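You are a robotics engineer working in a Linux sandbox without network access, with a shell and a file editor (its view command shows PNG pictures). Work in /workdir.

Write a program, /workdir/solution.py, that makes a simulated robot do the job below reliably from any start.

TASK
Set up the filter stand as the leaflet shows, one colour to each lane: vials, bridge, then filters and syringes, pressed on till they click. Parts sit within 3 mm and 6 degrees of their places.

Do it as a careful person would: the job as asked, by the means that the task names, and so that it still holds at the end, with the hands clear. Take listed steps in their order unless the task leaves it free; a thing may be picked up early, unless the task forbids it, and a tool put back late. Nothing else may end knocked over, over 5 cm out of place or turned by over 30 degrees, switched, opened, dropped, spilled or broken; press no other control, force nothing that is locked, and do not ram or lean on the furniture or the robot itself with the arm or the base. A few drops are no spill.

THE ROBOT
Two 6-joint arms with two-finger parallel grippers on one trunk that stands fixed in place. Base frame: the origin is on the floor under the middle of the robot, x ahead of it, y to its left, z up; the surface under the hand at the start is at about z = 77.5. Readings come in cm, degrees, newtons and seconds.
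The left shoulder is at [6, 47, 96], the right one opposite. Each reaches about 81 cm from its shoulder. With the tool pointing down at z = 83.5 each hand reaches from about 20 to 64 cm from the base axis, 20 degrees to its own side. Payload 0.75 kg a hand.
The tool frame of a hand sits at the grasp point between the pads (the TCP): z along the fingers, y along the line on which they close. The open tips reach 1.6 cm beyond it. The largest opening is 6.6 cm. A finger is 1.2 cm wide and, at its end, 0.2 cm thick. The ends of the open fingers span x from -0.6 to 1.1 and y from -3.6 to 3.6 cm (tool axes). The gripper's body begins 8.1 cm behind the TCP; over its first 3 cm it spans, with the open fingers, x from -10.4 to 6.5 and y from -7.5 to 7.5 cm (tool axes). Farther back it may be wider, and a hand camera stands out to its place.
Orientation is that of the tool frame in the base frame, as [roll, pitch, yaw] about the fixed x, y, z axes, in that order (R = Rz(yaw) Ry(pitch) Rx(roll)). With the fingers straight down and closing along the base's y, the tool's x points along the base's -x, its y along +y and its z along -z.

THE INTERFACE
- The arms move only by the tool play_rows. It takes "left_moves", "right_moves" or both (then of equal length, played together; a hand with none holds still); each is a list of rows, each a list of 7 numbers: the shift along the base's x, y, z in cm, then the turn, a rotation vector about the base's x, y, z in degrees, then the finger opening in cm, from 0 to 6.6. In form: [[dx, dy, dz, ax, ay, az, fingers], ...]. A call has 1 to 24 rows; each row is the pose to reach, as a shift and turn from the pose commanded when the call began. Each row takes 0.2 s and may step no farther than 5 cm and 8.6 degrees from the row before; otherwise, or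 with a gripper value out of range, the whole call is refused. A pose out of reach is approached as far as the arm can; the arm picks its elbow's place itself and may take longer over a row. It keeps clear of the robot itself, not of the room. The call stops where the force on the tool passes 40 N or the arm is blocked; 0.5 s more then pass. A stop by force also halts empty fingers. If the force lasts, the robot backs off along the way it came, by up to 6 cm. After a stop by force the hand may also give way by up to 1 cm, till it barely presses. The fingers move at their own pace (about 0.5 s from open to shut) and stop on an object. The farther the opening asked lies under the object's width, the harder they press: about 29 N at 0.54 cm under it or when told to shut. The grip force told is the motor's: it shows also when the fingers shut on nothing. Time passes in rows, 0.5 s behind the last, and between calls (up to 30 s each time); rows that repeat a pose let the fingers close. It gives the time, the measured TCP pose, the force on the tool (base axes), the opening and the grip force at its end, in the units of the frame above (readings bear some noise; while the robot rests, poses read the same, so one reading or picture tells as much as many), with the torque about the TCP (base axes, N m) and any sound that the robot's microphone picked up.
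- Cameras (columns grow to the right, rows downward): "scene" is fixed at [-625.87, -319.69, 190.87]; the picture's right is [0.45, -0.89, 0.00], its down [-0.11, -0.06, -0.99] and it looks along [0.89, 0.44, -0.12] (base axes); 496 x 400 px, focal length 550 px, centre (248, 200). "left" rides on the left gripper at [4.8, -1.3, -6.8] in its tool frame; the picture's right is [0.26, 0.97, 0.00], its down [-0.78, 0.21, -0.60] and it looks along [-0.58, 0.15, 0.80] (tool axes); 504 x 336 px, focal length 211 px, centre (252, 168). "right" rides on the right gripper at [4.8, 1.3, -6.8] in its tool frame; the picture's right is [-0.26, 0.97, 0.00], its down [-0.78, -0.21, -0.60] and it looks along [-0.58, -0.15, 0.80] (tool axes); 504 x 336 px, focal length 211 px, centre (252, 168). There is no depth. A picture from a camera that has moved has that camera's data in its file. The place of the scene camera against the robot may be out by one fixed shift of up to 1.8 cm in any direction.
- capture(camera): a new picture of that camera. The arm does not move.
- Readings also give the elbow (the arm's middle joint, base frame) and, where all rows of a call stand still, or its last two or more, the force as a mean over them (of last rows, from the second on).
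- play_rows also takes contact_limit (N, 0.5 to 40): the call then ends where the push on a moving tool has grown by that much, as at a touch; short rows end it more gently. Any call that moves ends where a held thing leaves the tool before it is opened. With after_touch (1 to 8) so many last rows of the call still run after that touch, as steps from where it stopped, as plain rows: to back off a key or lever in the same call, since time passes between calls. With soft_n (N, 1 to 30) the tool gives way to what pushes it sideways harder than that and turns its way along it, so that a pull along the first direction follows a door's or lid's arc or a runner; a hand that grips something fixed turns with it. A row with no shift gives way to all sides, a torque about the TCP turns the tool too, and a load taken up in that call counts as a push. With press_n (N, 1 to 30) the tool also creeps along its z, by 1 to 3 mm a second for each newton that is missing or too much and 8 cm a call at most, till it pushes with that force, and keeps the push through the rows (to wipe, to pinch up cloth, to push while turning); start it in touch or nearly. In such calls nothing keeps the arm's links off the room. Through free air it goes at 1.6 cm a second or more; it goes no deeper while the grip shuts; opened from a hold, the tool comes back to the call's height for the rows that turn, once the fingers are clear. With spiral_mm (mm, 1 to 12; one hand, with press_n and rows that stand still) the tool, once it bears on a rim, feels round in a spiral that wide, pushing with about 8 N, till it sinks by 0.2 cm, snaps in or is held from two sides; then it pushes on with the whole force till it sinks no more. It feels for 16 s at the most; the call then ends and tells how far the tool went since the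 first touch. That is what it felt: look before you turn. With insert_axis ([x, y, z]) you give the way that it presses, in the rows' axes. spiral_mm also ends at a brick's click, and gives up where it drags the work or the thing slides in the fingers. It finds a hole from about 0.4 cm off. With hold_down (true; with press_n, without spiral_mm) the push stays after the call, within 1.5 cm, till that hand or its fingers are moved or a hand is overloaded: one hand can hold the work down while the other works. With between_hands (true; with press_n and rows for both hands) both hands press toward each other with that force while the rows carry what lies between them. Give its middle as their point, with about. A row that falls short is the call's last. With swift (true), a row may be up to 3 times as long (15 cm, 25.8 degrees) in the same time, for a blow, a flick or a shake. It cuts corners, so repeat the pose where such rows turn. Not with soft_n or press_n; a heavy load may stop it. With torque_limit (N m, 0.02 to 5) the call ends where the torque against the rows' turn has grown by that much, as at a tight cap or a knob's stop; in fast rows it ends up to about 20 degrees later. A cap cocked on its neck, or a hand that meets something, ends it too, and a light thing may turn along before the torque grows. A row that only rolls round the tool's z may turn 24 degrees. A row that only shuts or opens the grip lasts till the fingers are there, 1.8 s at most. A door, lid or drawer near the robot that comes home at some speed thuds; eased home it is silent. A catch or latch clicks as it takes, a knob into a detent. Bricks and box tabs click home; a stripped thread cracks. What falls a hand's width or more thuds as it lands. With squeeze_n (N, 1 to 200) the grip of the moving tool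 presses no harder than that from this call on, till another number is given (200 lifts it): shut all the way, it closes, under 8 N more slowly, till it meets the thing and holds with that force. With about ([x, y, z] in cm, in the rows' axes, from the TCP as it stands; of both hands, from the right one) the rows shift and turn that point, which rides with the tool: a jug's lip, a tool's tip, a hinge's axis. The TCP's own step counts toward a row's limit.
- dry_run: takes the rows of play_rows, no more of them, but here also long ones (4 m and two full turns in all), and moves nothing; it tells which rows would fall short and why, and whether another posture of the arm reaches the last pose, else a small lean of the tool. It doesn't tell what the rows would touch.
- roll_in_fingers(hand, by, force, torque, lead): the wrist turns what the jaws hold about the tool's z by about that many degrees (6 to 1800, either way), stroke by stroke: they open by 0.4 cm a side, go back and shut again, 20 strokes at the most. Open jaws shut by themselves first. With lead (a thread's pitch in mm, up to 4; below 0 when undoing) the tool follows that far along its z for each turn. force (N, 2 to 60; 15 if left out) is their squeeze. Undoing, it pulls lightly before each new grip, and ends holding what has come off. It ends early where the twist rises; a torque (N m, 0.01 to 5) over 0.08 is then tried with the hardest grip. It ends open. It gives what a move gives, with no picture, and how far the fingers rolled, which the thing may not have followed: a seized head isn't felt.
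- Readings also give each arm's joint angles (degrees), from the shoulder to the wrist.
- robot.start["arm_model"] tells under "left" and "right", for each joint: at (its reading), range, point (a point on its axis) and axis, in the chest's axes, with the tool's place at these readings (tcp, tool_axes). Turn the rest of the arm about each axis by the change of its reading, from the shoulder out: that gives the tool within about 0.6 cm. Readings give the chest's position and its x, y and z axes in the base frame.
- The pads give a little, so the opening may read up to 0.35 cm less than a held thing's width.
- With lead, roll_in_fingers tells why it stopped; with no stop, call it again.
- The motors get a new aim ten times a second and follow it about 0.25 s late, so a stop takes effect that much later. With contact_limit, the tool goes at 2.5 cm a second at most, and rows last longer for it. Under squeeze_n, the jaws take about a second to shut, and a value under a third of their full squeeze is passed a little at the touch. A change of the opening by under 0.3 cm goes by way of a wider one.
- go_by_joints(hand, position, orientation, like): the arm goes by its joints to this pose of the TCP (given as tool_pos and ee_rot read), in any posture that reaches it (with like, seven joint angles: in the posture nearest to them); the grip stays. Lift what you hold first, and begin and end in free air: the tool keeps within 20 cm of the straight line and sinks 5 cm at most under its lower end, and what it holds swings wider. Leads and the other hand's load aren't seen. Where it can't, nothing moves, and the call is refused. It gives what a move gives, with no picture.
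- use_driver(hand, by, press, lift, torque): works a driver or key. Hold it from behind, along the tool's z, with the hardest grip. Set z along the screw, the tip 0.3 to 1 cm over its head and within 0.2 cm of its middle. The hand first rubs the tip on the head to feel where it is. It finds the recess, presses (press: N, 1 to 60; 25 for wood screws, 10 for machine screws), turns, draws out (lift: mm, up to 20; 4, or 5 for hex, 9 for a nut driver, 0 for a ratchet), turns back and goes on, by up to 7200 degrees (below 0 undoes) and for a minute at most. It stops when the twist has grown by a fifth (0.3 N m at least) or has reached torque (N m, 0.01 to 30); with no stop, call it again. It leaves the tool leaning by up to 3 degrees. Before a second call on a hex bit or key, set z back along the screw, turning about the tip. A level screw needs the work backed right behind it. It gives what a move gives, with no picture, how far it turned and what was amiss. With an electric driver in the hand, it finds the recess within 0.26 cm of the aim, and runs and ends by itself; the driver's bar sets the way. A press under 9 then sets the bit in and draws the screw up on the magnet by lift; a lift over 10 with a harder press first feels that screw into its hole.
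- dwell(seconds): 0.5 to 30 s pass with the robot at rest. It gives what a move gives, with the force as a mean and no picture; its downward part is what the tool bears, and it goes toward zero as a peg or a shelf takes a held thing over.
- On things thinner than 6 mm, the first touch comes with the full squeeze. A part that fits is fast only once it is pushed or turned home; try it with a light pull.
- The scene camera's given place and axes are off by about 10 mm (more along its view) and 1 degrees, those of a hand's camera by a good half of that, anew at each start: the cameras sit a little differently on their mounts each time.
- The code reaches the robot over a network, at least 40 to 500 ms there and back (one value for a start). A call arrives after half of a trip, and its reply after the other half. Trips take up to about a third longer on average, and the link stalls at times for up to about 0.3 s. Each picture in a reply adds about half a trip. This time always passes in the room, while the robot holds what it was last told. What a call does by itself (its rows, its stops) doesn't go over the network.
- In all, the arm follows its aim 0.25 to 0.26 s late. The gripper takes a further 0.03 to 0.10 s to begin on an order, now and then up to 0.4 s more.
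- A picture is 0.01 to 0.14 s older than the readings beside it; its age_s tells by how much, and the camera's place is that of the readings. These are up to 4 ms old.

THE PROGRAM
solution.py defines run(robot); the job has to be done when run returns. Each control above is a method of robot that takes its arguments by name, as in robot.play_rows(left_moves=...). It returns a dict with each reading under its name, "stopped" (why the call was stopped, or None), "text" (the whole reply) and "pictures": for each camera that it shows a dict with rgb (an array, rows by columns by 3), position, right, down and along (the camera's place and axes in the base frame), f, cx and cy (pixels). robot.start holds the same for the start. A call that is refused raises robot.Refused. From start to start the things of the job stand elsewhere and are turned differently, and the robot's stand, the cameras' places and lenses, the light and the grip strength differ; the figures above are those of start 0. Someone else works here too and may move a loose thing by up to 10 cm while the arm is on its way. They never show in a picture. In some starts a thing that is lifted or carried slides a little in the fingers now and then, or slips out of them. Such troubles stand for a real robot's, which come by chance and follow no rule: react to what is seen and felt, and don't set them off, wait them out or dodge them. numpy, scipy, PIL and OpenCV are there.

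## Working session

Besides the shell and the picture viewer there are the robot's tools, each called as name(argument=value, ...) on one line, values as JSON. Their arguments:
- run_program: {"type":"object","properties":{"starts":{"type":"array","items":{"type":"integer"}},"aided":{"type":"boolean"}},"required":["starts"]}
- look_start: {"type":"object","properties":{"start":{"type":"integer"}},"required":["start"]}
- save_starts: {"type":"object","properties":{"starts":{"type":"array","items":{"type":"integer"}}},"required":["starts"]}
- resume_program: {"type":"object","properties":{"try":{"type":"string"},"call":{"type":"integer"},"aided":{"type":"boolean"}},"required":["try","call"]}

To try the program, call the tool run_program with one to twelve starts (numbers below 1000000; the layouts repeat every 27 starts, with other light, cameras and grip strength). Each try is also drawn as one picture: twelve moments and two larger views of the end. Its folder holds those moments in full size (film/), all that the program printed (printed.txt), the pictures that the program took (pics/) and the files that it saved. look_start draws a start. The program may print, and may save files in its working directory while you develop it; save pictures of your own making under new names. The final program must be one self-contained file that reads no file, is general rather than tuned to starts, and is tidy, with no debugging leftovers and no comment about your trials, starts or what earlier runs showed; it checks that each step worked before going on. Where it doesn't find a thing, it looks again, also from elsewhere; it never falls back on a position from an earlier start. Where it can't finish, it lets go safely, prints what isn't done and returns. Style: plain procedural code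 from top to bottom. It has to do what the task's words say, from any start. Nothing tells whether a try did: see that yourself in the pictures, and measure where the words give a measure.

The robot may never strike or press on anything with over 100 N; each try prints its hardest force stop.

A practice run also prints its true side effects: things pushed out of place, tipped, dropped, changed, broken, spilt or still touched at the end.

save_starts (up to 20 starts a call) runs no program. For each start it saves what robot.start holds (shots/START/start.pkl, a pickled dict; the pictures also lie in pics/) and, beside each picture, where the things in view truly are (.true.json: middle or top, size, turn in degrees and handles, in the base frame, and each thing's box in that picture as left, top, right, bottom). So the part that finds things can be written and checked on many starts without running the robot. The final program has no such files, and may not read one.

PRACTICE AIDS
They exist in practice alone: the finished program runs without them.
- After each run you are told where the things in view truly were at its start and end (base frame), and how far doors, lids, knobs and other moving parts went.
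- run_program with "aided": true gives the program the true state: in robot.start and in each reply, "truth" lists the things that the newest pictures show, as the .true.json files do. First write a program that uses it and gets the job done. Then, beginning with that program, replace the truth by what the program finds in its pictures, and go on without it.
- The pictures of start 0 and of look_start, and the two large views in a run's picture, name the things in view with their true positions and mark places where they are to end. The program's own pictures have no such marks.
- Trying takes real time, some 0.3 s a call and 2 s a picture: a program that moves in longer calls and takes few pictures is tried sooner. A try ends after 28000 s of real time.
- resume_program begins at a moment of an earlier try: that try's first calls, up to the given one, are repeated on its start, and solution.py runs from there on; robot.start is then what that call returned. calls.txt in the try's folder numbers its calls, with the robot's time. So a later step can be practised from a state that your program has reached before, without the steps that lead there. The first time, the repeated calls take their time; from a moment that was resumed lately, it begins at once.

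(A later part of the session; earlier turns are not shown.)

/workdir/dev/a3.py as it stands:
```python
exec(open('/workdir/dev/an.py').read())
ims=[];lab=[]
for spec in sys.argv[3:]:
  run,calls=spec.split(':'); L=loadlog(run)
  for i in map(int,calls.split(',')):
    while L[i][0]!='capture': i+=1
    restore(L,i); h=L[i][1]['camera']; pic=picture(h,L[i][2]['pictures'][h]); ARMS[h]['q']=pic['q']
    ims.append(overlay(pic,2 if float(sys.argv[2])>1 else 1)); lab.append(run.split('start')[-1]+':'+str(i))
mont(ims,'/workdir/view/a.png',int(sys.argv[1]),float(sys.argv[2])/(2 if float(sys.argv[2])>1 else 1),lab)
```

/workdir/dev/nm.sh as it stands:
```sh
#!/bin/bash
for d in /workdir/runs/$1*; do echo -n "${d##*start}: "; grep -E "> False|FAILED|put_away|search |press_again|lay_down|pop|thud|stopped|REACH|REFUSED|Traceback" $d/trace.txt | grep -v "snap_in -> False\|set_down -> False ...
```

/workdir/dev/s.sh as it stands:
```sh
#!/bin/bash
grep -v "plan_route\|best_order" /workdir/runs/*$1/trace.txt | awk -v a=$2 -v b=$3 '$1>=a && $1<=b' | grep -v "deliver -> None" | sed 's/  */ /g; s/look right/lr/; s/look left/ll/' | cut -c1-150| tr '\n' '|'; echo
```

run_program(starts=[330,331,332,333,334,335,336,337,338,339,340,355])

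```text
start 330: the program ran to its end; ended at 880 s after 497 calls; force stops 0; side effects: none; picture: runs/063_start330/film.png
truly, at the start (base frame, cm): filter stand middle [58.2, 19.0, 82.5], turned -111.0 degrees; port bridge middle [43.0, 16.8, 79.3], turned -94.0 degrees; collecting vial middle [33.0, 16.4, 80.3], turned -30.0 degrees; collecting vial middle [30.5, 46.9, 80.3], turned 57.0 degrees; collecting vial middle [41.8, 45.9, 80.3], turned 58.0 degrees; disc filter middle [36.2, -7.2, 79.9], turned -71.0 degrees; sample syringe middle [60.0, -19.5, 84.4], turned -62.0 degrees; disc filter middle [39.6, -17.0, 79.9], turned -71.0 degrees; sample syringe middle [57.5, -14.9, 84.4], turned -62.0 degrees; disc filter middle [34.6, -2.3, 79.9], turned -71.0 degrees; sample syringe middle [52.6, -5.7, 84.4], turned -62.0 degrees; disc filter middle [37.9, -12.1, 79.9], turned -71.0 degrees; sample syringe middle [55.1, -10.3, 84.4], turned -62.0 degrees; filter block middle [37.1, -9.7, 78.5], turned -71.0 degrees; syringe block middle [56.3, -12.6, 79.9], turned -62.0 degrees
truly, at the end (base frame, cm): filter stand middle [58.2, 19.0, 82.5], turned -111.0 degrees; port bridge middle [58.2, 19.0, 86.4], turned -111.0 degrees; disc filter middle [60.9, 26.0, 88.9], turned 21.0 degrees; sample syringe middle [60.9, 26.0, 95.7], turned -58.0 degrees; disc filter middle [59.1, 21.3, 88.9], turned -107.0 degrees; sample syringe middle [59.1, 21.3, 95.7], turned -65.0 degrees; disc filter middle [57.3, 16.7, 88.9], turned -67.0 degrees; sample syringe middle [57.3, 16.7, 95.7], turned -49.0 degrees; disc filter middle [55.5, 12.0, 88.9], turned -115.0 degrees; sample syringe middle [55.5, 12.0, 95.7], turned 6.0 degrees; monitor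 middle [54.4, -46.6, 95.5], turned -102.0 degrees; filter block middle [37.1, -9.6, 78.5], turned -71.0 degrees
The filter stand is set up.
calls 498 cpu 51 heard ['snap', 'snap', 'snap', 'snap', 'snap', 'snap, pop', 'snap', 'snap', 'snap']

start 331: the program ran to its end; ended at 718 s after 434 calls; force stops 0; side effects: none; picture: runs/063_start331/film.png
truly, at the start (base frame, cm): filter stand middle [55.0, 3.0, 82.5], turned 128.0 degrees; port bridge middle [39.7, -0.4, 79.3], turned -90.0 degrees; collecting vial middle [57.9, 30.6, 80.7], turned -50.0 degrees; collecting vial middle [32.6, 13.0, 80.3], turned -165.0 degrees; collecting vial middle [31.7, 21.6, 80.3], turned -139.0 degrees; collecting vial middle [40.1, 32.7, 80.3], turned 46.0 degrees; disc filter middle [39.3, -27.7, 79.9], turned -72.0 degrees; sample syringe middle [71.7, -35.6, 84.4], turned -64.0 degrees; disc filter middle [42.5, -37.6, 79.9], turned -72.0 degrees; sample syringe middle [69.4, -30.9, 84.4], turned -64.0 degrees; disc filter middle [37.7, -22.8, 79.9], turned -72.0 degrees; sample syringe middle [65.0, -21.5, 84.4], turned -64.0 degrees; disc filter middle [40.9, -32.7, 79.9], turned -72.0 degrees; sample syringe middle [67.2, -26.2, 84.4], turned -64.0 degrees; filter block middle [40.1, -30.2, 78.5], turned -72.0 degrees; vial tray middle [54.3, 27.6, 78.1], turned -109.0 degrees
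truly, at the end (base frame, cm): filter stand middle [55.0, 3.0, 82.5], turned 128.0 degrees; port bridge middle [54.9, 3.0, 86.4], turned 128.0 degrees; collecting vial middle [59.6, -3.0, 81.0], turned 2.0 degrees; collecting vial middle [56.5, 1.0, 81.0], turned -33.0 degrees; collecting vial middle [53.4, 5.0, 81.0], turned -6.0 degrees; collecting vial middle [50.3, 8.9, 81.0], turned 136.0 degrees; disc filter middle [59.5, -2.9, 88.9], turned -172.0 degrees; sample syringe middle [59.5, -2.9, 95.7], turned 19.0 degrees; disc filter middle [56.5, 1.1, 88.9], turned 76.0 degrees; sample syringe middle [56.5, 1.1, 95.7], turned 20.0 degrees; disc filter middle [53.4, 5.0, 88.9], turned -172.0 degrees; sample syringe middle [53.4, 5.0, 95.7], turned 4.0 degrees; disc filter middle [50.4, 9.0, 88.9], turned 92.0 degrees; sample syringe middle [50.4, 9.0, 95.7], turned -28.0 degrees; filter block middle [40.0, -30.2, 78.5], turned -72.0 degrees
The filter stand is set up.
calls 435 cpu 49 heard ['snap', 'snap', 'snap', 'snap', 'snap', 'snap', 'snap', 'snap']

start 332: the program ran to its end; ended at 762 s after 439 calls; force stops 0; side effects: none; picture: runs/063_start332/film.png
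truly, at the start (base frame, cm): filter stand middle [50.7, -8.7, 82.5], turned -94.0 degrees; port bridge middle [28.9, -12.5, 79.3], turned 108.0 degrees; collecting vial middle [34.1, 11.0, 80.3], turned -168.0 degrees; collecting vial middle [27.1, 6.0, 80.3], turned 54.0 degrees; collecting vial middle [44.7, 13.3, 80.7], turned 164.0 degrees; collecting vial middle [59.7, 10.2, 80.3], turned 177.0 degrees; disc filter middle [42.4, -38.5, 79.9], turned -101.0 degrees; sample syringe middle [61.3, -47.6, 84.4], turned -74.0 degrees; disc filter middle [40.4, -48.7, 79.9], turned -101.0 degrees; sample syringe middle [59.8, -42.6, 84.4], turned -74.0 degrees; disc filter middle [43.5, -33.4, 79.9], turned -101.0 degrees; sample syringe middle [56.9, -32.6, 84.4], turned -74.0 degrees; disc filter middle [41.4, -43.6, 79.9], turned -101.0 degrees; sample syringe middle [58.4, -37.6, 84.4], turned -74.0 degrees; filter block middle [41.9, -41.1, 78.5], turned -101.0 degrees; vial tray middle [44.0, 17.0, 78.1], turned -90.0 degrees
truly, at the end (base frame, cm): filter stand middle [50.7, -8.7, 82.5], turned -94.0 degrees; port bridge middle [50.6, -8.8, 86.4], turned -94.0 degrees; collecting vial middle [51.3, -1.2, 81.0], turned 173.0 degrees; collecting vial middle [50.9, -6.2, 81.0], turned 35.0 degrees; collecting vial middle [50.4, -11.3, 81.0], turned 137.0 degrees; collecting vial middle [50.1, -16.2, 81.0], turned 150.0 degrees; disc filter middle [51.2, -1.3, 88.9], turned 176.0 degrees; sample syringe middle [51.2, -1.3, 95.7], turned 11.0 degrees; disc filter middle [50.8, -6.3, 88.9], turned 15.0 degrees; sample syringe middle [50.8, -6.3, 95.7], turned -21.0 degrees; disc filter middle [50.5, -11.3, 88.9], turned -1.0 degrees; sample syringe middle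 [50.5, -11.3, 95.7], turned 67.0 degrees; disc filter middle [50.1, -16.3, 88.9], turned -17.0 degrees; sample syringe middle [50.1, -16.3, 95.7], turned 123.0 degrees; filter block middle [41.8, -41.1, 78.5], turned -101.0 degrees; vial tray middle [44.0, 17.0, 78.1], turned -90.0 degrees
The filter stand is set up.
calls 440 cpu 63 heard ['snap', 'snap', 'snap', 'snap', 'snap', 'snap', 'snap', 'snap']

start 333: the program ran to its end; ended at 743 s after 427 calls; force stops 0; side effects: none; picture: runs/063_start333/film.png
truly, at the start (base frame, cm): filter stand middle [47.9, 22.9, 82.5], turned -91.0 degrees; port bridge middle [31.9, 20.1, 79.3], turned 75.0 degrees; collecting vial middle [67.7, 24.9, 80.3], turned 155.0 degrees; collecting vial middle [57.3, 34.5, 80.3], turned 7.0 degrees; collecting vial middle [32.5, 53.7, 80.3], turned -85.0 degrees; collecting vial middle [33.7, 63.5, 80.3], turned -50.0 degrees; disc filter middle [32.9, -4.2, 79.9], turned -105.0 degrees; sample syringe middle [48.5, -12.2, 84.4], turned -94.0 degrees; disc filter middle [30.2, -14.2, 79.9], turned -105.0 degrees; sample syringe middle [48.9, -7.0, 84.4], turned -94.0 degrees; disc filter middle [34.2, 0.9, 79.9], turned -105.0 degrees; sample syringe middle [49.7, 3.4, 84.4], turned -94.0 degrees; disc filter middle [31.5, -9.2, 79.9], turned -105.0 degrees; sample syringe middle [49.3, -1.8, 84.4], turned -94.0 degrees; filter block middle [32.2, -6.7, 78.5], turned -105.0 degrees; syringe block middle [49.1, -4.4, 79.9], turned -94.0 degrees
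truly, at the end (base frame, cm): filter stand middle [47.9, 23.0, 82.5], turned -91.0 degrees; port bridge middle [47.9, 23.0, 86.4], turned -91.0 degrees; collecting vial middle [48.0, 30.5, 81.0], turned -85.0 degrees; collecting vial middle [48.0, 25.4, 81.0], turned 67.0 degrees; collecting vial middle [47.9, 20.4, 81.0], turned 119.0 degrees; collecting vial middle [47.8, 15.4, 81.0], turned 95.0 degrees; disc filter middle [48.0, 30.5, 88.9], turned -55.0 degrees; sample syringe middle [48.0, 30.5, 95.7], turned -169.0 degrees; disc filter middle [47.9, 25.5, 88.9], turned 56.0 degrees; sample syringe middle [47.9, 25.5, 95.7], turned 170.0 degrees; disc filter middle [47.8, 20.5, 88.9], turned -8.0 degrees; sample syringe middle [47.8, 20.5, 95.7], turned -21.0 degrees; disc filter middle [47.8, 15.5, 88.9], turned -80.0 degrees; sample syringe middle [47.8, 15.5, 95.7], turned 10.0 degrees; monitor middle [49.4, -41.6, 95.5], turned -102.0 degrees; filter block middle [32.2, -6.6, 78.5], turned -105.0 degrees
The filter stand is set up.
calls 428 cpu 49 heard ['snap', 'snap', 'snap', 'snap', 'snap, pop', 'snap', 'snap', 'snap', 'snap']

start 334: the program ran to its end; ended at 752 s after 414 calls; force stops 0; side effects: none; picture: runs/063_start334/film.png
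truly, at the start (base frame, cm): filter stand middle [45.9, 26.4, 82.5], turned -93.0 degrees; port bridge middle [32.2, 15.9, 79.3], turned 92.0 degrees; collecting vial middle [29.0, 54.8, 80.3], turned 176.0 degrees; collecting vial middle [58.3, 29.7, 80.3], turned -114.0 degrees; collecting vial middle [55.6, 44.9, 80.3], turned 108.0 degrees; collecting vial middle [49.2, 64.0, 80.3], turned 57.0 degrees; disc filter middle [41.8, -3.1, 79.9], turned -102.0 degrees; sample syringe middle [55.6, -16.1, 84.4], turned -79.0 degrees; disc filter middle [39.7, -13.3, 79.9], turned -102.0 degrees; sample syringe middle [54.6, -11.0, 84.4], turned -79.0 degrees; disc filter middle [42.9, 2.0, 79.9], turned -102.0 degrees; sample syringe middle [52.7, -0.8, 84.4], turned -79.0 degrees; disc filter middle [40.8, -8.2, 79.9], turned -102.0 degrees; sample syringe middle [53.7, -5.9, 84.4], turned -79.0 degrees; filter block middle [41.3, -5.7, 78.5], turned -102.0 degrees; syringe block middle [54.1, -8.5, 79.9], turned -79.0 degrees
truly, at the end (base frame, cm): filter stand middle [45.9, 26.4, 82.5], turned -93.0 degrees; port bridge middle [45.9, 26.5, 86.4], turned -93.0 degrees; collecting vial middle [46.1, 28.9, 81.0], turned 30.0 degrees; collecting vial middle [45.8, 24.0, 81.0], turned 52.0 degrees; collecting vial middle [45.5, 19.0, 81.0], turned 88.0 degrees; disc filter middle [46.2, 34.0, 88.9], turned -86.0 degrees; sample syringe middle [46.2, 34.0, 95.7], turned -160.0 degrees; disc filter middle [46.0, 29.0, 88.9], turned -158.0 degrees; sample syringe middle [46.0, 29.0, 95.7], turned -166.0 degrees; disc filter middle [45.7, 24.0, 88.9], turned -94.0 degrees; sample syringe middle [45.7, 24.0, 95.7], turned -120.0 degrees; disc filter middle [45.5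, 19.0, 88.9], turned -87.0 degrees; sample syringe middle [45.5, 19.0, 95.7], turned 1.0 degrees; monitor middle [49.4, -41.6, 95.5], turned -102.0 degrees; vial tray middle [44.0, 52.0, 78.1], turned -90.0 degrees; filter block middle [41.3, -5.7, 78.5], turned -102.0 degrees
The filter stand is set up.
calls 415 cpu 49 heard ['snap', 'snap', 'snap', 'snap', 'snap', 'snap', 'snap', 'snap']

start 335: the program ran to its end; ended at 757 s after 456 calls; force stops 0; side effects: none; picture: runs/063_start335/film.png
truly, at the start (base frame, cm): filter stand middle [55.3, -6.9, 82.5], turned -10.0 degrees; port bridge middle [31.9, -11.6, 79.3], turned 71.0 degrees; collecting vial middle [50.8, 7.7, 80.3], turned -132.0 degrees; collecting vial middle [61.2, 29.7, 80.3], turned -40.0 degrees; collecting vial middle [36.3, 18.7, 80.3], turned 20.0 degrees; collecting vial middle [45.2, 10.7, 80.3], turned -150.0 degrees; sample syringe middle [60.3, -38.2, 84.4], turned -110.0 degrees; disc filter middle [46.2, -37.5, 79.9], turned -89.0 degrees; disc filter middle [45.9, -21.9, 79.9], turned -89.0 degrees; sample syringe middle [65.5, -23.5, 84.4], turned -110.0 degrees; monitor middle [54.4, -66.6, 95.5], turned -102.0 degrees; vial tray middle [49.0, 27.0, 78.1], turned -90.0 degrees
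truly, at the end (base frame, cm): filter stand middle [55.3, -6.9, 82.5], turned -10.0 degrees; port bridge middle [55.3, -6.9, 86.4], turned -10.0 degrees; collecting vial middle [47.8, -5.6, 81.0], turned -84.0 degrees; collecting vial middle [52.9, -6.5, 81.0], turned -23.0 degrees; collecting vial middle [57.8, -7.4, 81.0], turned 13.0 degrees; collecting vial middle [62.6, -8.3, 81.0], turned 178.0 degrees; disc filter middle [47.9, -5.6, 88.9], turned 177.0 degrees; sample syringe middle [47.9, -5.6, 95.7], turned -44.0 degrees; disc filter middle [52.8, -6.4, 88.9], turned -6.0 degrees; sample syringe middle [52.8, -6.4, 95.7], turned -68.0 degrees; disc filter middle [57.7, -7.3, 88.9], turned 176.0 degrees; sample syringe middle [57.7, -7.3, 95.7], turned -26.0 degrees; disc filter middle [62.7, -8.2, 88.9], turned -15.0 degrees; sample syringe middle [62.7, -8.2, 95.7], turned 1.0 degrees; filter block middle [46.1, -29.7, 78.5], turned -89.0 degrees; vial tray middle [49.0, 27.0, 78.1], turned -90.0 degrees
The filter stand is set up.
calls 457 cpu 61 heard ['snap', 'snap', 'snap', 'snap', 'snap', 'snap', 'pop', 'snap', 'snap', 'snap, pop', 'snap']

start 336: the program ran to its end; ended at 828 s after 441 calls; force stops 0; side effects: none; picture: runs/063_start336/film.png
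truly, at the start (base frame, cm): filter stand middle [56.0, 2.8, 82.5], turned -94.0 degrees; port bridge middle [39.1, -3.8, 79.3], turned -100.0 degrees; collecting vial middle [61.8, 28.6, 80.3], turned 125.0 degrees; collecting vial middle [48.4, 31.3, 80.7], turned -156.0 degrees; collecting vial middle [34.6, 25.0, 80.3], turned 12.0 degrees; collecting vial middle [30.2, 19.1, 80.3], turned 151.0 degrees; disc filter middle [50.1, -26.4, 79.9], turned -89.0 degrees; sample syringe middle [68.9, -34.6, 84.4], turned -54.0 degrees; disc filter middle [50.3, -36.8, 79.9], turned -89.0 degrees; sample syringe middle [65.8, -30.4, 84.4], turned -54.0 degrees; disc filter middle [50.0, -21.2, 79.9], turned -89.0 degrees; sample syringe middle [59.6, -22.1, 84.4], turned -54.0 degrees; disc filter middle [50.2, -31.6, 79.9], turned -89.0 degrees; sample syringe middle [62.7, -26.2, 84.4], turned -54.0 degrees; monitor middle [54.4, -66.8, 95.5], turned -103.0 degrees; vial tray middle [49.4, 26.5, 78.1], turned -95.0 degrees
truly, at the end (base frame, cm): filter stand middle [56.0, 2.8, 82.5], turned -94.0 degrees; port bridge middle [56.0, 2.8, 86.4], turned -94.0 degrees; collecting vial middle [56.5, 10.3, 81.0], turned 52.0 degrees; collecting vial middle [56.2, 5.3, 81.0], turned 36.0 degrees; collecting vial middle [55.9, 0.3, 81.0], turned 122.0 degrees; collecting vial middle [55.5, -4.7, 81.0], turned 150.0 degrees; disc filter middle [56.5, 10.3, 88.9], turned -18.0 degrees; sample syringe middle [56.5, 10.3, 95.7], turned -68.0 degrees; disc filter middle [56.2, 5.3, 88.9], turned 14.0 degrees; sample syringe middle [56.2, 5.3, 95.7], turned -55.0 degrees; disc filter middle [55.9, 0.3, 88.9], turned -3.0 degrees; sample syringe middle [55.9, 0.3, 95.7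], turned -7.0 degrees; disc filter middle [55.5, -4.7, 88.9], turned 173.0 degrees; sample syringe middle [55.5, -4.7, 95.7], turned 33.0 degrees; vial tray middle [49.4, 26.5, 78.1], turned -95.0 degrees; filter block middle [50.2, -28.9, 78.5], turned -89.0 degrees
The filter stand is set up.
calls 442 cpu 109 heard ['snap', 'snap', 'snap', 'snap', 'snap', 'snap', 'snap, pop', 'snap', 'snap']

start 337: the program ran to its end; ended at 691 s after 403 calls; force stops 0; side effects: none; picture: runs/063_start337/film.png
truly, at the start (base frame, cm): filter stand middle [51.4, 1.8, 82.5], turned 97.0 degrees; port bridge middle [38.2, -12.5, 79.3], turned 79.0 degrees; collecting vial middle [39.7, 12.9, 80.3], turned -41.0 degrees; collecting vial middle [49.6, 31.4, 80.3], turned 148.0 degrees; collecting vial middle [54.8, 18.6, 80.3], turned 82.0 degrees; collecting vial middle [63.2, 33.4, 80.7], turned 64.0 degrees; disc filter middle [49.1, -24.6, 79.9], turned -95.0 degrees; sample syringe middle [61.1, -31.5, 84.4], turned -120.0 degrees; disc filter middle [48.3, -34.9, 79.9], turned -95.0 degrees; sample syringe middle [63.8, -27.0, 84.4], turned -120.0 degrees; disc filter middle [49.6, -19.4, 79.9], turned -95.0 degrees; sample syringe middle [69.0, -18.0, 84.4], turned -120.0 degrees; disc filter middle [48.7, -29.8, 79.9], turned -95.0 degrees; sample syringe middle [66.4, -22.5, 84.4], turned -120.0 degrees; filter block middle [48.9, -27.2, 78.5], turned -95.0 degrees; syringe block middle [65.1, -24.8, 79.9], turned -120.0 degrees
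truly, at the end (base frame, cm): filter stand middle [51.4, 1.8, 82.5], turned 97.0 degrees; port bridge middle [51.5, 1.8, 86.4], turned 97.0 degrees; collecting vial middle [52.4, -5.6, 81.0], turned -13.0 degrees; collecting vial middle [51.8, -0.7, 81.0], turned -112.0 degrees; collecting vial middle [51.2, 4.3, 81.0], turned 61.0 degrees; disc filter middle [52.4, -5.6, 88.9], turned 174.0 degrees; sample syringe middle [52.4, -5.6, 95.7], turned -91.0 degrees; disc filter middle [51.8, -0.7, 88.9], turned 22.0 degrees; sample syringe middle [51.8, -0.7, 95.7], turned -115.0 degrees; disc filter middle [51.1, 4.3, 88.9], turned -156.0 degrees; sample syringe middle [51.1, 4.3, 95.7], turned -108.0 degrees; disc filter middle [50.5, 9.3, 88.9], turned 7.0 degrees; sample syringe middle [50.5, 9.3, 95.7], turned -92.0 degrees; filter block middle [48.9, -27.2, 78.5], turned -95.0 degrees
The filter stand is set up.
calls 404 cpu 51 heard ['snap', 'snap', 'snap', 'snap', 'snap', 'snap', 'snap', 'snap']

start 338: the program ran to its end; ended at 815 s after 402 calls; force stops 0; side effects: none; picture: runs/063_start338/film.png
truly, at the start (base frame, cm): filter stand middle [56.0, -0.3, 82.5], turned -82.0 degrees; port bridge middle [34.2, -3.1, 79.3], turned -110.0 degrees; collecting vial middle [40.0, 17.1, 80.3], turned -27.0 degrees; collecting vial middle [39.6, 34.7, 80.3], turned 49.0 degrees; collecting vial middle [46.3, 18.6, 80.3], turned 80.0 degrees; disc filter middle [34.5, -26.7, 79.9], turned -107.0 degrees; sample syringe middle [54.5, -37.3, 84.4], turned -97.0 degrees; disc filter middle [31.5, -36.7, 79.9], turned -107.0 degrees; sample syringe middle [55.1, -32.1, 84.4], turned -97.0 degrees; disc filter middle [35.9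, -21.7, 79.9], turned -107.0 degrees; sample syringe middle [56.3, -21.8, 84.4], turned -97.0 degrees; disc filter middle [33.0, -31.7, 79.9], turned -107.0 degrees; sample syringe middle [55.7, -27.0, 84.4], turned -97.0 degrees; filter block middle [33.7, -29.2, 78.5], turned -107.0 degrees; vial tray middle [55.1, 25.2, 78.1], turned -91.0 degrees; syringe block middle [55.4, -29.6, 79.9], turned -97.0 degrees
truly, at the end (base frame, cm): filter stand middle [55.9, -0.3, 82.5], turned -82.0 degrees; port bridge middle [56.0, -0.2, 86.4], turned -82.0 degrees; collecting vial middle [54.9, 7.1, 81.0], turned -177.0 degrees; collecting vial middle [55.5, 2.2, 81.0], turned 132.0 degrees; collecting vial middle [56.3, -2.7, 81.0], turned -167.0 degrees; collecting vial middle [57.1, -7.6, 81.0], turned 27.0 degrees; disc filter middle [54.9, 7.2, 88.9], turned -8.0 degrees; sample syringe middle [54.9, 7.2, 95.7], turned -46.0 degrees; disc filter middle [55.6, 2.2, 88.9], turned -152.0 degrees; sample syringe middle [55.6, 2.2, 95.7], turned -45.0 degrees; disc filter middle [56.4, -2.7, 88.9], turned 17.0 degrees; sample syringe middle [56.4, -2.7, 95.7], turned -38.0 degrees; disc filter middle [57.1, -7.6, 88.9], turned -8.0 degrees; sample syringe middle [57.1, -7.6, 95.7], turned -13.0 degrees; filter block middle [33.7, -29.2, 78.5], turned -107.0 degrees; syringe block middle [55.4, -29.5, 79.9], turned -97.0 degrees
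The filter stand is set up.
calls 403 cpu 63 heard ['snap', 'snap', 'snap', 'snap', 'snap', 'snap', 'snap', 'snap']

start 339: the program ran to its end; ended at 734 s after 445 calls; force stops 0; side effects: none; picture: runs/063_start339/film.png
truly, at the start (base frame, cm): filter stand middle [57.1, -2.7, 82.5], turned 70.0 degrees; port bridge middle [40.0, 3.0, 79.3], turned 77.0 degrees; collecting vial middle [54.1, 16.3, 80.3], turned 119.0 degrees; collecting vial middle [32.3, 26.0, 80.3], turned -14.0 degrees; collecting vial middle [31.2, 33.0, 80.3], turned 81.0 degrees; collecting vial middle [31.3, 14.1, 80.3], turned -179.0 degrees; disc filter middle [42.8, -27.6, 79.9], turned -95.0 degrees; sample syringe middle [60.1, -38.7, 84.4], turned -84.0 degrees; disc filter middle [41.8, -38.0, 79.9], turned -95.0 degrees; sample syringe middle [59.6, -33.5, 84.4], turned -84.0 degrees; disc filter middle [43.3, -22.4, 79.9], turned -95.0 degrees; sample syringe middle [58.5, -23.2, 84.4], turned -84.0 degrees; disc filter middle [42.3, -32.8, 79.9], turned -95.0 degrees; sample syringe middle [59.0, -28.4, 84.4], turned -84.0 degrees; monitor middle [54.4, -66.6, 95.5], turned -102.0 degrees; vial tray middle [49.0, 27.0, 78.1], turned -90.0 degrees
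truly, at the end (base frame, cm): filter stand middle [57.1, -2.7, 82.5], turned 70.0 degrees; port bridge middle [57.1, -2.7, 86.4], turned 70.0 degrees; collecting vial middle [54.6, -9.8, 81.0], turned 121.0 degrees; collecting vial middle [56.3, -5.1, 81.0], turned -108.0 degrees; collecting vial middle [58.0, -0.4, 81.0], turned -172.0 degrees; collecting vial middle [59.7, 4.3, 81.0], turned 127.0 degrees; disc filter middle [54.5, -9.8, 88.9], turned 171.0 degrees; sample syringe middle [54.5, -9.8, 95.7], turned 30.0 degrees; disc filter middle [56.3, -5.1, 88.9], turned 3.0 degrees; sample syringe middle [56.3, -5.1, 95.7], turned 6.0 degrees; disc filter middle [58.0, -0.4, 88.9], turned 11.0 degrees; sample syringe middle [58.0, -0.4, 95.7], turned -49.0 degrees; disc filter middle [59.7, 4.3, 88.9], turned -12.0 degrees; sample syringe middle [59.7, 4.3, 95.7], turned -50.0 degrees; filter block middle [42.4, -30.2, 78.5], turned -95.0 degrees; vial tray middle [49.0, 27.0, 78.1], turned -90.0 degrees
The filter stand is set up.
calls 446 cpu 71 heard ['snap', 'snap', 'snap', 'snap', 'snap', 'snap', 'snap', 'snap']

start 340: the program ran to its end; ended at 804 s after 417 calls; force stops 0; side effects: none; picture: runs/063_start340/film.png
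truly, at the start (base frame, cm): filter stand middle [54.6, -0.9, 82.5], turned 100.0 degrees; port bridge middle [42.6, -3.8, 79.3], turned 97.0 degrees; collecting vial middle [56.5, 38.0, 80.3], turned -9.0 degrees; collecting vial middle [45.8, 34.6, 80.3], turned -57.0 degrees; disc filter middle [49.2, -31.5, 79.9], turned -108.0 degrees; sample syringe middle [68.4, -36.7, 84.4], turned -77.0 degrees; disc filter middle [46.0, -41.4, 79.9], turned -108.0 degrees; sample syringe middle [67.2, -31.7, 84.4], turned -77.0 degrees; disc filter middle [50.7, -26.5, 79.9], turned -108.0 degrees; sample syringe middle [64.8, -21.6, 84.4], turned -77.0 degrees; disc filter middle [47.6, -36.5, 79.9], turned -108.0 degrees; sample syringe middle [66.0, -26.6, 84.4], turned -77.0 degrees; filter block middle [48.4, -34.0, 78.5], turned -108.0 degrees; syringe block middle [66.6, -29.1, 79.9], turned -77.0 degrees
truly, at the end (base frame, cm): filter stand middle [54.6, -0.9, 82.5], turned 100.0 degrees; port bridge middle [54.6, -1.0, 86.4], turned 100.0 degrees; collecting vial middle [55.9, -8.3, 81.0], turned 37.0 degrees; collecting vial middle [55.0, -3.4, 81.0], turned -3.0 degrees; collecting vial middle [54.2, 1.5, 81.0], turned -178.0 degrees; disc filter middle [55.9, -8.4, 88.9], turned -4.0 degrees; sample syringe middle [55.9, -8.4, 95.7], turned -29.0 degrees; disc filter middle [55.1, -3.5, 88.9], turned 28.0 degrees; sample syringe middle [55.1, -3.5, 95.7], turned -45.0 degrees; disc filter middle [54.2, 1.5, 88.9], turned 12.0 degrees; sample syringe middle [54.2, 1.5, 95.7], turned -125.0 degrees; sample syringe middle [53.3, 6.4, 95.7], turned -84.0 degrees; filter block middle [48.4, -34.0, 78.5], turned -108.0 degrees
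The filter stand is set up.
calls 418 cpu 64 heard ['snap', 'snap', 'snap', 'snap', 'snap', 'snap', 'snap', 'snap']

start 355: the program ran to its end; ended at 1066 s after 727 calls; force stops 0; side effects: none; picture: runs/063_start355/film.png
truly, at the start (base frame, cm): filter stand middle [51.0, 7.9, 82.5], turned 101.0 degrees; port bridge middle [37.7, -0.4, 79.3], turned 92.0 degrees; collecting vial middle [62.5, 33.8, 80.3], turned 161.0 degrees; collecting vial middle [35.6, 19.5, 80.3], turned 23.0 degrees; collecting vial middle [66.5, 20.9, 80.3], turned -91.0 degrees; collecting vial middle [69.6, 35.4, 80.3], turned -106.0 degrees; disc filter middle [45.5, -23.6, 79.9], turned -79.0 degrees; sample syringe middle [64.2, -36.2, 84.4], turned -72.0 degrees; disc filter middle [47.4, -33.8, 79.9], turned -79.0 degrees; sample syringe middle [62.6, -31.2, 84.4], turned -72.0 degrees; disc filter middle [44.5, -18.5, 79.9], turned -79.0 degrees; sample syringe middle [59.4, -21.4, 84.4], turned -72.0 degrees; disc filter middle [46.5, -28.7, 79.9], turned -79.0 degrees; sample syringe middle [61.0, -26.3, 84.4], turned -72.0 degrees; filter block middle [46.0, -26.1, 78.5], turned -79.0 degrees; vial tray middle [54.0, 32.0, 78.1], turned -90.0 degrees
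truly, at the end (base frame, cm): filter stand middle [51.0, 7.9, 82.5], turned 101.0 degrees; port bridge middle [51.0, 7.9, 86.4], turned 101.0 degrees; collecting vial middle [52.5, 0.5, 81.0], turned 43.0 degrees; collecting vial middle [51.5, 5.5, 81.0], turned -113.0 degrees; collecting vial middle [50.5, 10.3, 81.0], turned -34.0 degrees; collecting vial middle [49.6, 15.2, 81.0], turned -34.0 degrees; disc filter middle [52.4, 0.5, 88.9], turned 10.0 degrees; sample syringe middle [52.4, 0.5, 95.7], turned 49.0 degrees; disc filter middle [51.5, 5.4, 88.9], turned 34.0 degrees; sample syringe middle [51.5, 5.4, 95.7], turned 34.0 degrees; disc filter middle [50.6, 10.3, 88.9], turned 37.0 degrees; sample syringe middle [50.6, 10.3, 95.7], turned -6.0 degrees; sample syringe middle [49.6, 15.2, 95.7], turned -7.0 degrees; filter block middle [46.1, -26.0, 78.5], turned -80.0 degrees; vial tray middle [53.9, 32.0, 78.1], turned -90.0 degrees
The filter stand is set up.
calls 728 cpu 78 heard ['snap', 'snap', 'snap', 'snap', 'snap', 'snap', 'snap', 'snap']
```

```bash
cd /workdir && dev/nm.sh 063; echo; dev/s.sh 063_start355 280 730 | sed 's/lr [a-z]* [a-z]* -> [^|]*|//g; s/ll [a-z]* [a-z]* -> [^|]*|//g'
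```

```text
330: 356  snap, pop |359 press_again blue filter|
331: 
332: 
333: 325  snap, pop |328 press_again green filter|
334: 
335: 365  pop |367 press_again yellow filter|441  snap, pop |444 press_again blue filter|
336: 370  snap, pop |373 press_again blue filter|
337: 
338: 
339: 172 take -> False|175 take -> False|298 lower right blue filter 1.35 -> False|
340: 
355: 236 take -> False|243 take -> False|274 take -> False|274 search blue filter|306 search -> True|314 take -> False|331 lower right blue filter 1.35 -> False|355 lower right blue filter 1.35 -> False|376 lower right blue filter 1.35 -> False|398 lower right blue filter 1.35 -> False|422 lower right blue filter 1.35 -> False|448 lower right blue filter 1.35 -> False|470 lower right blue filter 1.35 -> False|494 lower right blue filter 1.35 -> False|

280 282 284 286 288 290 293 295 297 299 301 303 305 306 put blue filter [ 46.78 -28.32 78.5 ] was None|306 search -> True|306 deliver blue filter|306 plan right blue filter at [ 46.66 -28.38 78.45] tilt 57 az -24|306 take right blue filter|308 310 312 314 take -> False|314 deliver blue filter|314 plan right blue filter at [ 46.65 -28.4 78.48] tilt 57 az -24|314 take right blue filter|315 317 319 325 take -> True|325 fit_part right blue filter|327 lr stand -> b gf bf|330 331 snap_in right blue filter 0.75|331 lower right blue filter 1.35 -> False|349 snap_in -> False|351 lr stand -> b gf bf|354 355 snap_in right blue filter 0.75|355 lower right blue filter 1.35 -> False|370 snap_in -> False|372 lr stand -> b gf bf|375 376 snap_in right blue filter 0.75|376 lower right blue filter 1.35 -> False|392 snap_in -> False|394 lr stand -> b gf bf|397 398 snap_in right blue filter 0.75|398 lower right blue filter 1.35 -> False|416 snap_in -> False|418 lr stand -> b gf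 bf|421 422 snap_in right blue filter 0.75|422 lower right blue filter 1.35 -> False|442 snap_in -> False|444 lr stand -> b gf bf|447 448 snap_in right blue filter 0.75|448 lower right blue filter 1.35 -> False|464 snap_in -> False|466 lr stand -> b gf bf|469 470 snap_in right blue filter 0.75|470 lower right blue filter 1.35 -> False|488 snap_in -> False|490 lr stand -> b gf bf|493 494 snap_in right blue filter 0.75|494 lower right blue filter 1.35 -> False|513 snap_in -> False|515 lr stand -> b gf bf|518 519 snap_in right blue filter 0.75|519 lower right blue filter 1.35 -> False|530 snap_in -> False|532 lr stand -> b gf bf|535 536 snap_in right blue filter 0.75|536 lower right blue filter 1.35 -> False|553 snap_in -> False|554 fit_part -> False|554 put_away right blue filter|554 fit_part right blue filter|556 559 560 set_down right blue filter 1.0|560 lower right blue filter 0.35 -> True|568 set_down -> True|569 put blue filter [ 44.69 -18.08 78.5 ] was [ 44.76 -17.96 78.51]|570 fit_part -> True|570 put_away -> None|570 571 deliver blue filter|571 plan right blue filter at [ 44.72 -18.11 78.5 ] tilt 57 az -39|571 take right blue filter|572 574 576 581 take -> True|581 fit_part right blue filter|583 lr stand -> b gf bf|586 588 589 snap_in right blue filter 0.75|589 lower right blue filter 1.35|597 !! play_rows None snap |597 lower -> True|597 snap_in -> True|599 fit_part -> True|599 600 deliver blue syringe|600 plan right blue syringe at [ 61.05 -25.78 78.34] tilt 67 az 4|600 take right blue syringe|602 604 606 612 take -> True|612 fit_part right blue syringe|614 lr stand -> bf bs|617 618 snap_in right blue syringe 0.67|618 lower right blue syringe 1.27|632 !! play_rows None snap |632 lower -> True|632 snap_in -> True|634 fit_part -> True|634 635 deliver green syringe|635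 plan right green syringe at [ 59.43 -20.85 78.33] tilt 59 az -28|635 take right green syringe|637 639 641 647 take -> True|647 fit_part right green syringe|648 lr stand -> yf gf bf gs bs|651 653 654 snap_in right green syringe 0.67|654 lower right green syringe 1.27|663 !! play_rows None snap |663 lower -> True|663 snap_in -> True|665 fit_part -> True|665 666 deliver yellow syringe|666 plan right yellow syringe at [ 62.73 -30.74 78.34] tilt 49 az -52|666 take right yellow syringe|668 670 672 677 take -> True|677 fit_part right yellow syringe|679 lr stand -> b rf yf gf bf ys bs|682 683 snap_in right yellow syringe 0.67|683 lower right yellow syringe 1.27|692 !! play_rows None snap |692 lower -> True|692 snap_in -> True|694 fit_part -> True|694 695 deliver red syringe|695 plan right red syringe at [ 64.43 -35.68 78.34] tilt 50 az -60|695 take right red syringe|697 699 701 709 take -> True|709 fit_part right red syringe|711 lr stand -> b bv rf yf gf bf rs bs|714 715 snap_in right red syringe 0.67|715 lower right red syringe 1.27|723 !! play_rows None snap |723 lower -> True|723 snap_in -> True|725 fit_part -> True|725 
```

```bash
cd /workdir && dev/s.sh 063_start355 228 276; python3 dev/an.py 063_start355 320-372; python3 dev/a3.py 3 0.85 063_start355:319,326,330,354,586,588
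```

```text
228 deliver blue filter|228 plan right blue filter at [ 46.59 -28.34 78.48] tilt 57 az -20|228 take right blue filter|230 lr blue filter -> bf rs ys gs bs fb sb|232 lr blue filter -> bf rs ys gs fb sb|234 lr blue filter -> bf! rs ys fb|236 take -> False|236 deliver blue filter|236 plan right blue filter at [ 46.6 -28.37 78.48] tilt 57 az -20|236 take right blue filter|237 lr blue filter -> bf rs ys gs bs fb sb|239 lr blue filter -> bf rs ys gs fb sb|241 lr blue filter -> bf! rs ys fb|243 take -> False|243 deliver green filter|243 plan right green filter at [ 44.56 -18.09 78.48] tilt 51 az -44|243 take right green filter|244 lr green filter -> gf bf rs ys fb sb|246 lr green filter -> gf bf rs ys fb sb|248 lr green filter -> gf rs ys fb|251 take -> True|251 fit_part right green filter|253 lr stand -> b yf gf|256 lr green filter -> b yf gf|257 snap_in right green filter 0.75|257 lower right green filter 1.35|263 !! play_rows None snap |263 lower -> True|263 snap_in -> True|265 fit_part -> True|265 lr green filter -> b yf gf|266 deliver blue filter|266 plan right blue filter at [ 46.6 -28.38 78.48] tilt 57 az -20|266 take right blue filter|268 lr blue filter -> bf rs ys gs bs fb sb|270 lr blue filter -> bf rs ys gs fb sb|272 lr blue filter -> bf! rs ys fb|274 take -> False|274 search blue filter|
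320 capture
321 r 3 dq [0. 0. 0. 0. 0. 0.] F [4. 2. 1.] op 4.30 
322 r 3 dq [-0.02 -0.03 0.12 -0.15 -0.04 -0.01] F [4. 4. 1.] op 4.30 
323 r 3 dq [0.06 0.04 0.22 -0.33 0.19 0.14] F [5. 6. 1.] op 4.30 
324 r 4 dq [-0.01 -0.03 -0.04 0.13 -0.07 -0.2 ] F [2. 5. -0.] op 3.12 
325 r 5 dq [-0.02 -4.54 0.6 3.48 0.02 -5.22] F [4. 4. -7.] op 3.12 | est [-2.73 -44.04 -6.34] tilt 0.3 
326 r 24 dq [ 5.88 7.15 -49.94 78.93 -23.92 -122.44] F [-10. -13. -1.] op 3.12 | est [-1.68 -11.26 6.77] tilt 10.6 
327 r 13 dq [ 1.73 15.71 -16.28 25.37 -8.04 -38.86] F [-14. -17. 1.] op 3.12 | est [-1.36 -2.37 3.01] tilt 1.3 
328 capture
329 r 5 dq [ 0.27 9.6 -17.5 -4.84 6.77 5.67] F [-17. -22. -0.] op 3.12 | est [0.03 0.05 2.66] tilt 1.1 
330 r 4 dq [0.02 0.89 0.83 0.43 -1.5 -0.4 ] F [-3. -3. 3.] op 3.12 | est [0.05 0.04 1.25] tilt 0.8 
331 capture
332 r 3 dq [0.02 0.05 0.01 0.7 0.02 -0.89] F [2. 3. -1.] op 3.12 | est [-0.02 0.12 1.19] tilt 1.1 
333 r 3 dq [-0.09 -0.04 0.04 -0.46 0.04 0.51] F [9. 12. 1.] op 3.12 | est [0.12 -0. 1.18] tilt 1.0 
334 r 3 dq [0.11 -0. 0.02 0.78 0.1 -0.8 ] F [6. 7. 1.] op 3.12 | est [-0.11 0.14 1.17] tilt 1.0 
335 r 3 dq [-0.27 -0.03 0.04 -0.12 -0.24 0.14] F [4. 5. -2.] op 3.12 | est [0.24 -0.05 1.24] tilt 1.2 
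336 r 3 dq [0.31 0.01 0.69 -0.88 -0.1 0.98] F [-7. -10. -2.] op 3.12 | est [-0.1 -0.05 0.65] tilt 0.5 
337 r 3 dq [-0.03 -0.03 0.07 0.33 -0.11 -0.36] F [-12. -15. 2.] op 3.12 | est [-0.1 -0.04 0.67] tilt 0.6 
338 r 3 dq [0. 0.07 -0.18 -0.13 0.2 0.12] F [-8. -11. 3.] op 3.12 | est [-0.1 -0.04 0.66] tilt 0.5 
339 r 3 dq [-0.02 0.08 0.02 0.12 -0.2 -0.17] F [-3. -4. 4.] op 3.12 | est [-0.06 -0.03 0.6 ] tilt 0.6 
340 r 3 dq [-0.01 0.44 -0.45 -0.23 0.17 0.02] F [-16. -20. 3.] op 3.12 | est [-0.01 -0.02 0.33] tilt 0.7 
341 r 3 dq [-0.01 0.07 -0.06 0.09 -0.1 -0.08] F [-15. -19. 5.] op 3.12 | est [0.01 -0. 0.32] tilt 0.7 
342 r 3 dq [-0. 0.27 -0.61 -0.11 0.54 0.06] F [-15. -18. 5.] op 3.12 | est [0. 0.03 0.3 ] tilt 0.6 
343 r 3 dq [-0.07 -0.01 0.07 0.59 -0.1 -0.67] F [-14. -16. 6.] op 3.12 | est [0.02 0.03 0.31] tilt 0.7 
344 r 3 dq [0.02 0.07 -0.12 -0.28 0.01 0.26] F [-10. -13. 8.] op 3.12 | est [0.04 0.04 0.3 ] tilt 0.7 
345 r 3 dq [-0.02 -0.01 0.22 0.38 -0.53 -0.72] F [-1. -2. 8.] op 3.12 | est [0.1 0.07 0.29] tilt 1.1 
346 r 3 dq [-0.01 0.05 -0.12 0.02 0.17 -0.19] F [-0. -2. 10.] op 3.12 | est [0.09 0.07 0.28] tilt 1.2 
347 r 2 dq [0. 0.08 -0.69 -0.22 0.7 0.14] F [-11. -14. -2.] op 3.12 | est [0.08 0.11 0.53] tilt 1.2 
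348 r 2 dq [-0.05 -0.03 -0.33 -0.07 0.81 0.19] F [9. 12. -6.] op 3.12 | est [0.04 0.03 0.61] tilt 1.0 
349 r 4 dq [-0.01 -0.45 0.1 -0.44 0.14 0.1 ] F [6. 7. -5.] op 3.12 | est [0.1 -0.02 1.06] tilt 1.3 
350 r 3 dq [0.11 -0.91 -0.64 -1.28 1.44 2.56] F [13. 17. -3.] op 3.12 | est [-0.01 -0.03 2.32] tilt 0.4 
351 r 5 dq [-0.53 -10.93 20.24 7.62 -9.44 -8.38] F [15. 18. -3.] op 3.12 | est [-1.28 -2.71 3.08] tilt 1.0 
352 capture
353 r 5 dq [ 0.34 11.12 -20.72 -6.43 8.99 7.4 ] F [-17. -22. -0.] op 3.12 | est [0.11 0.06 2.67] tilt 1.0 
354 r 4 dq [0.05 0.9 0.61 0.39 -1.51 -0.42] F [2. 2. 4.] op 3.12 | est [0.16 0.12 1.42] tilt 1.0 
355 capture
356 r 3 dq [0.27 -0.07 0.66 -0.68 -0.16 0.81] F [-2. -5. -1.] op 3.12 | est [-0.06 0.12 0.99] tilt 0.7 
357 r 3 dq [-0.27 0.1 -0.22 0.79 0.22 -0.94] F [6. 9. -1.] op 3.12 | est [0.13 0. 1.01] tilt 0.7 
358 r 3 dq [0.15 -0.22 1.24 -0.14 -0.75 0.24] F [7. 8. -2.] op 3.12 | est [-0.06 -0.06 0.49] tilt 0.4 
359 r 3 dq [-0.01 0.14 -0.23 -0.16 0.28 0.13] F [-17. -20. 1.] op 3.12 | est [-0.06 -0.09 0.41] tilt 0.3 
360 r 3 dq [-0.01 0. 0.03 0.04 -0.03 -0.05] F [-4. -5. 4.] op 3.12 | est [-0.05 -0.1 0.39] tilt 0.3 
361 r 3 dq [-0.01 0.06 0.03 0.17 -0.29 -0.2 ] F [0. -1. 5.] op 3.12 | est [-0.01 -0.06 0.37] tilt 0.4 
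362 r 3 dq [0.03 -0.08 0.14 -0.23 -0.01 -0.02] F [-6. -6. 5.] op 3.12 | est [-0.02 -0.09 0.36] tilt 0.5 
363 r 3 dq [-0.01 -0.05 0.21 0.21 -0.36 -0.25] F [1. 0. 6.] op 3.12 | est [0.01 -0.08 0.36] tilt 0.7 
364 r 3 dq [0.01 0.13 -0.26 -0.03 0.23 -0.13] F [-2. -2. 7.] op 3.12 | est [-0. -0.06 0.34] tilt 0.7 
365 r 3 dq [-0.04 -0.03 0.12 0.33 -0.16 -0.42] F [1. 3. 7.] op 3.12 | est [0.01 -0.06 0.34] tilt 0.8 
366 r 3 dq [0.06 0.04 -0.05 -0.58 -0.08 0.5 ] F [-16. -20. 7.] op 3.12 | est [0.04 -0.05 0.33] tilt 1.0 
367 r 3 dq [0.03 0.04 -0.08 -0.29 -0. 0.28] F [-13. -17. 9.] op 3.12 | est [0.05 -0.04 0.33] tilt 1.0 
368 r 2 dq [-0.01 0.28 -0.58 -0.07 0.39 -0.08] F [2. 3. -3.] op 3.12 | est [0.07 -0.01 0.32] tilt 1.1 
369 r 3 dq [-0.02 -0.4 0.19 0.18 0.25 -0.09] F [13. 18. -5.] op 3.12 | est [0.01 -0.03 0.63] tilt 1.0 
370 r 4 dq [-0.02 0.02 -1.53 -0.36 1.52 0.52] F [0. 0. -7.] op 3.12 | est [0.02 0.06 1.41] tilt 0.9 
371 r 3 dq [0.03 -0.17 -1.66 -0.93 1.93 1.82] F [-3. -4. -6.] op 3.12 | est [-0.03 0.1 2.39] tilt 0.3 
372 r 5 dq [-0.55 -11.06 20.78 7.46 -9.87 -8.38] F [16. 19. -3.] op 3.12 | est [-1.21 -2.54 3.02] tilt 1.0 
```

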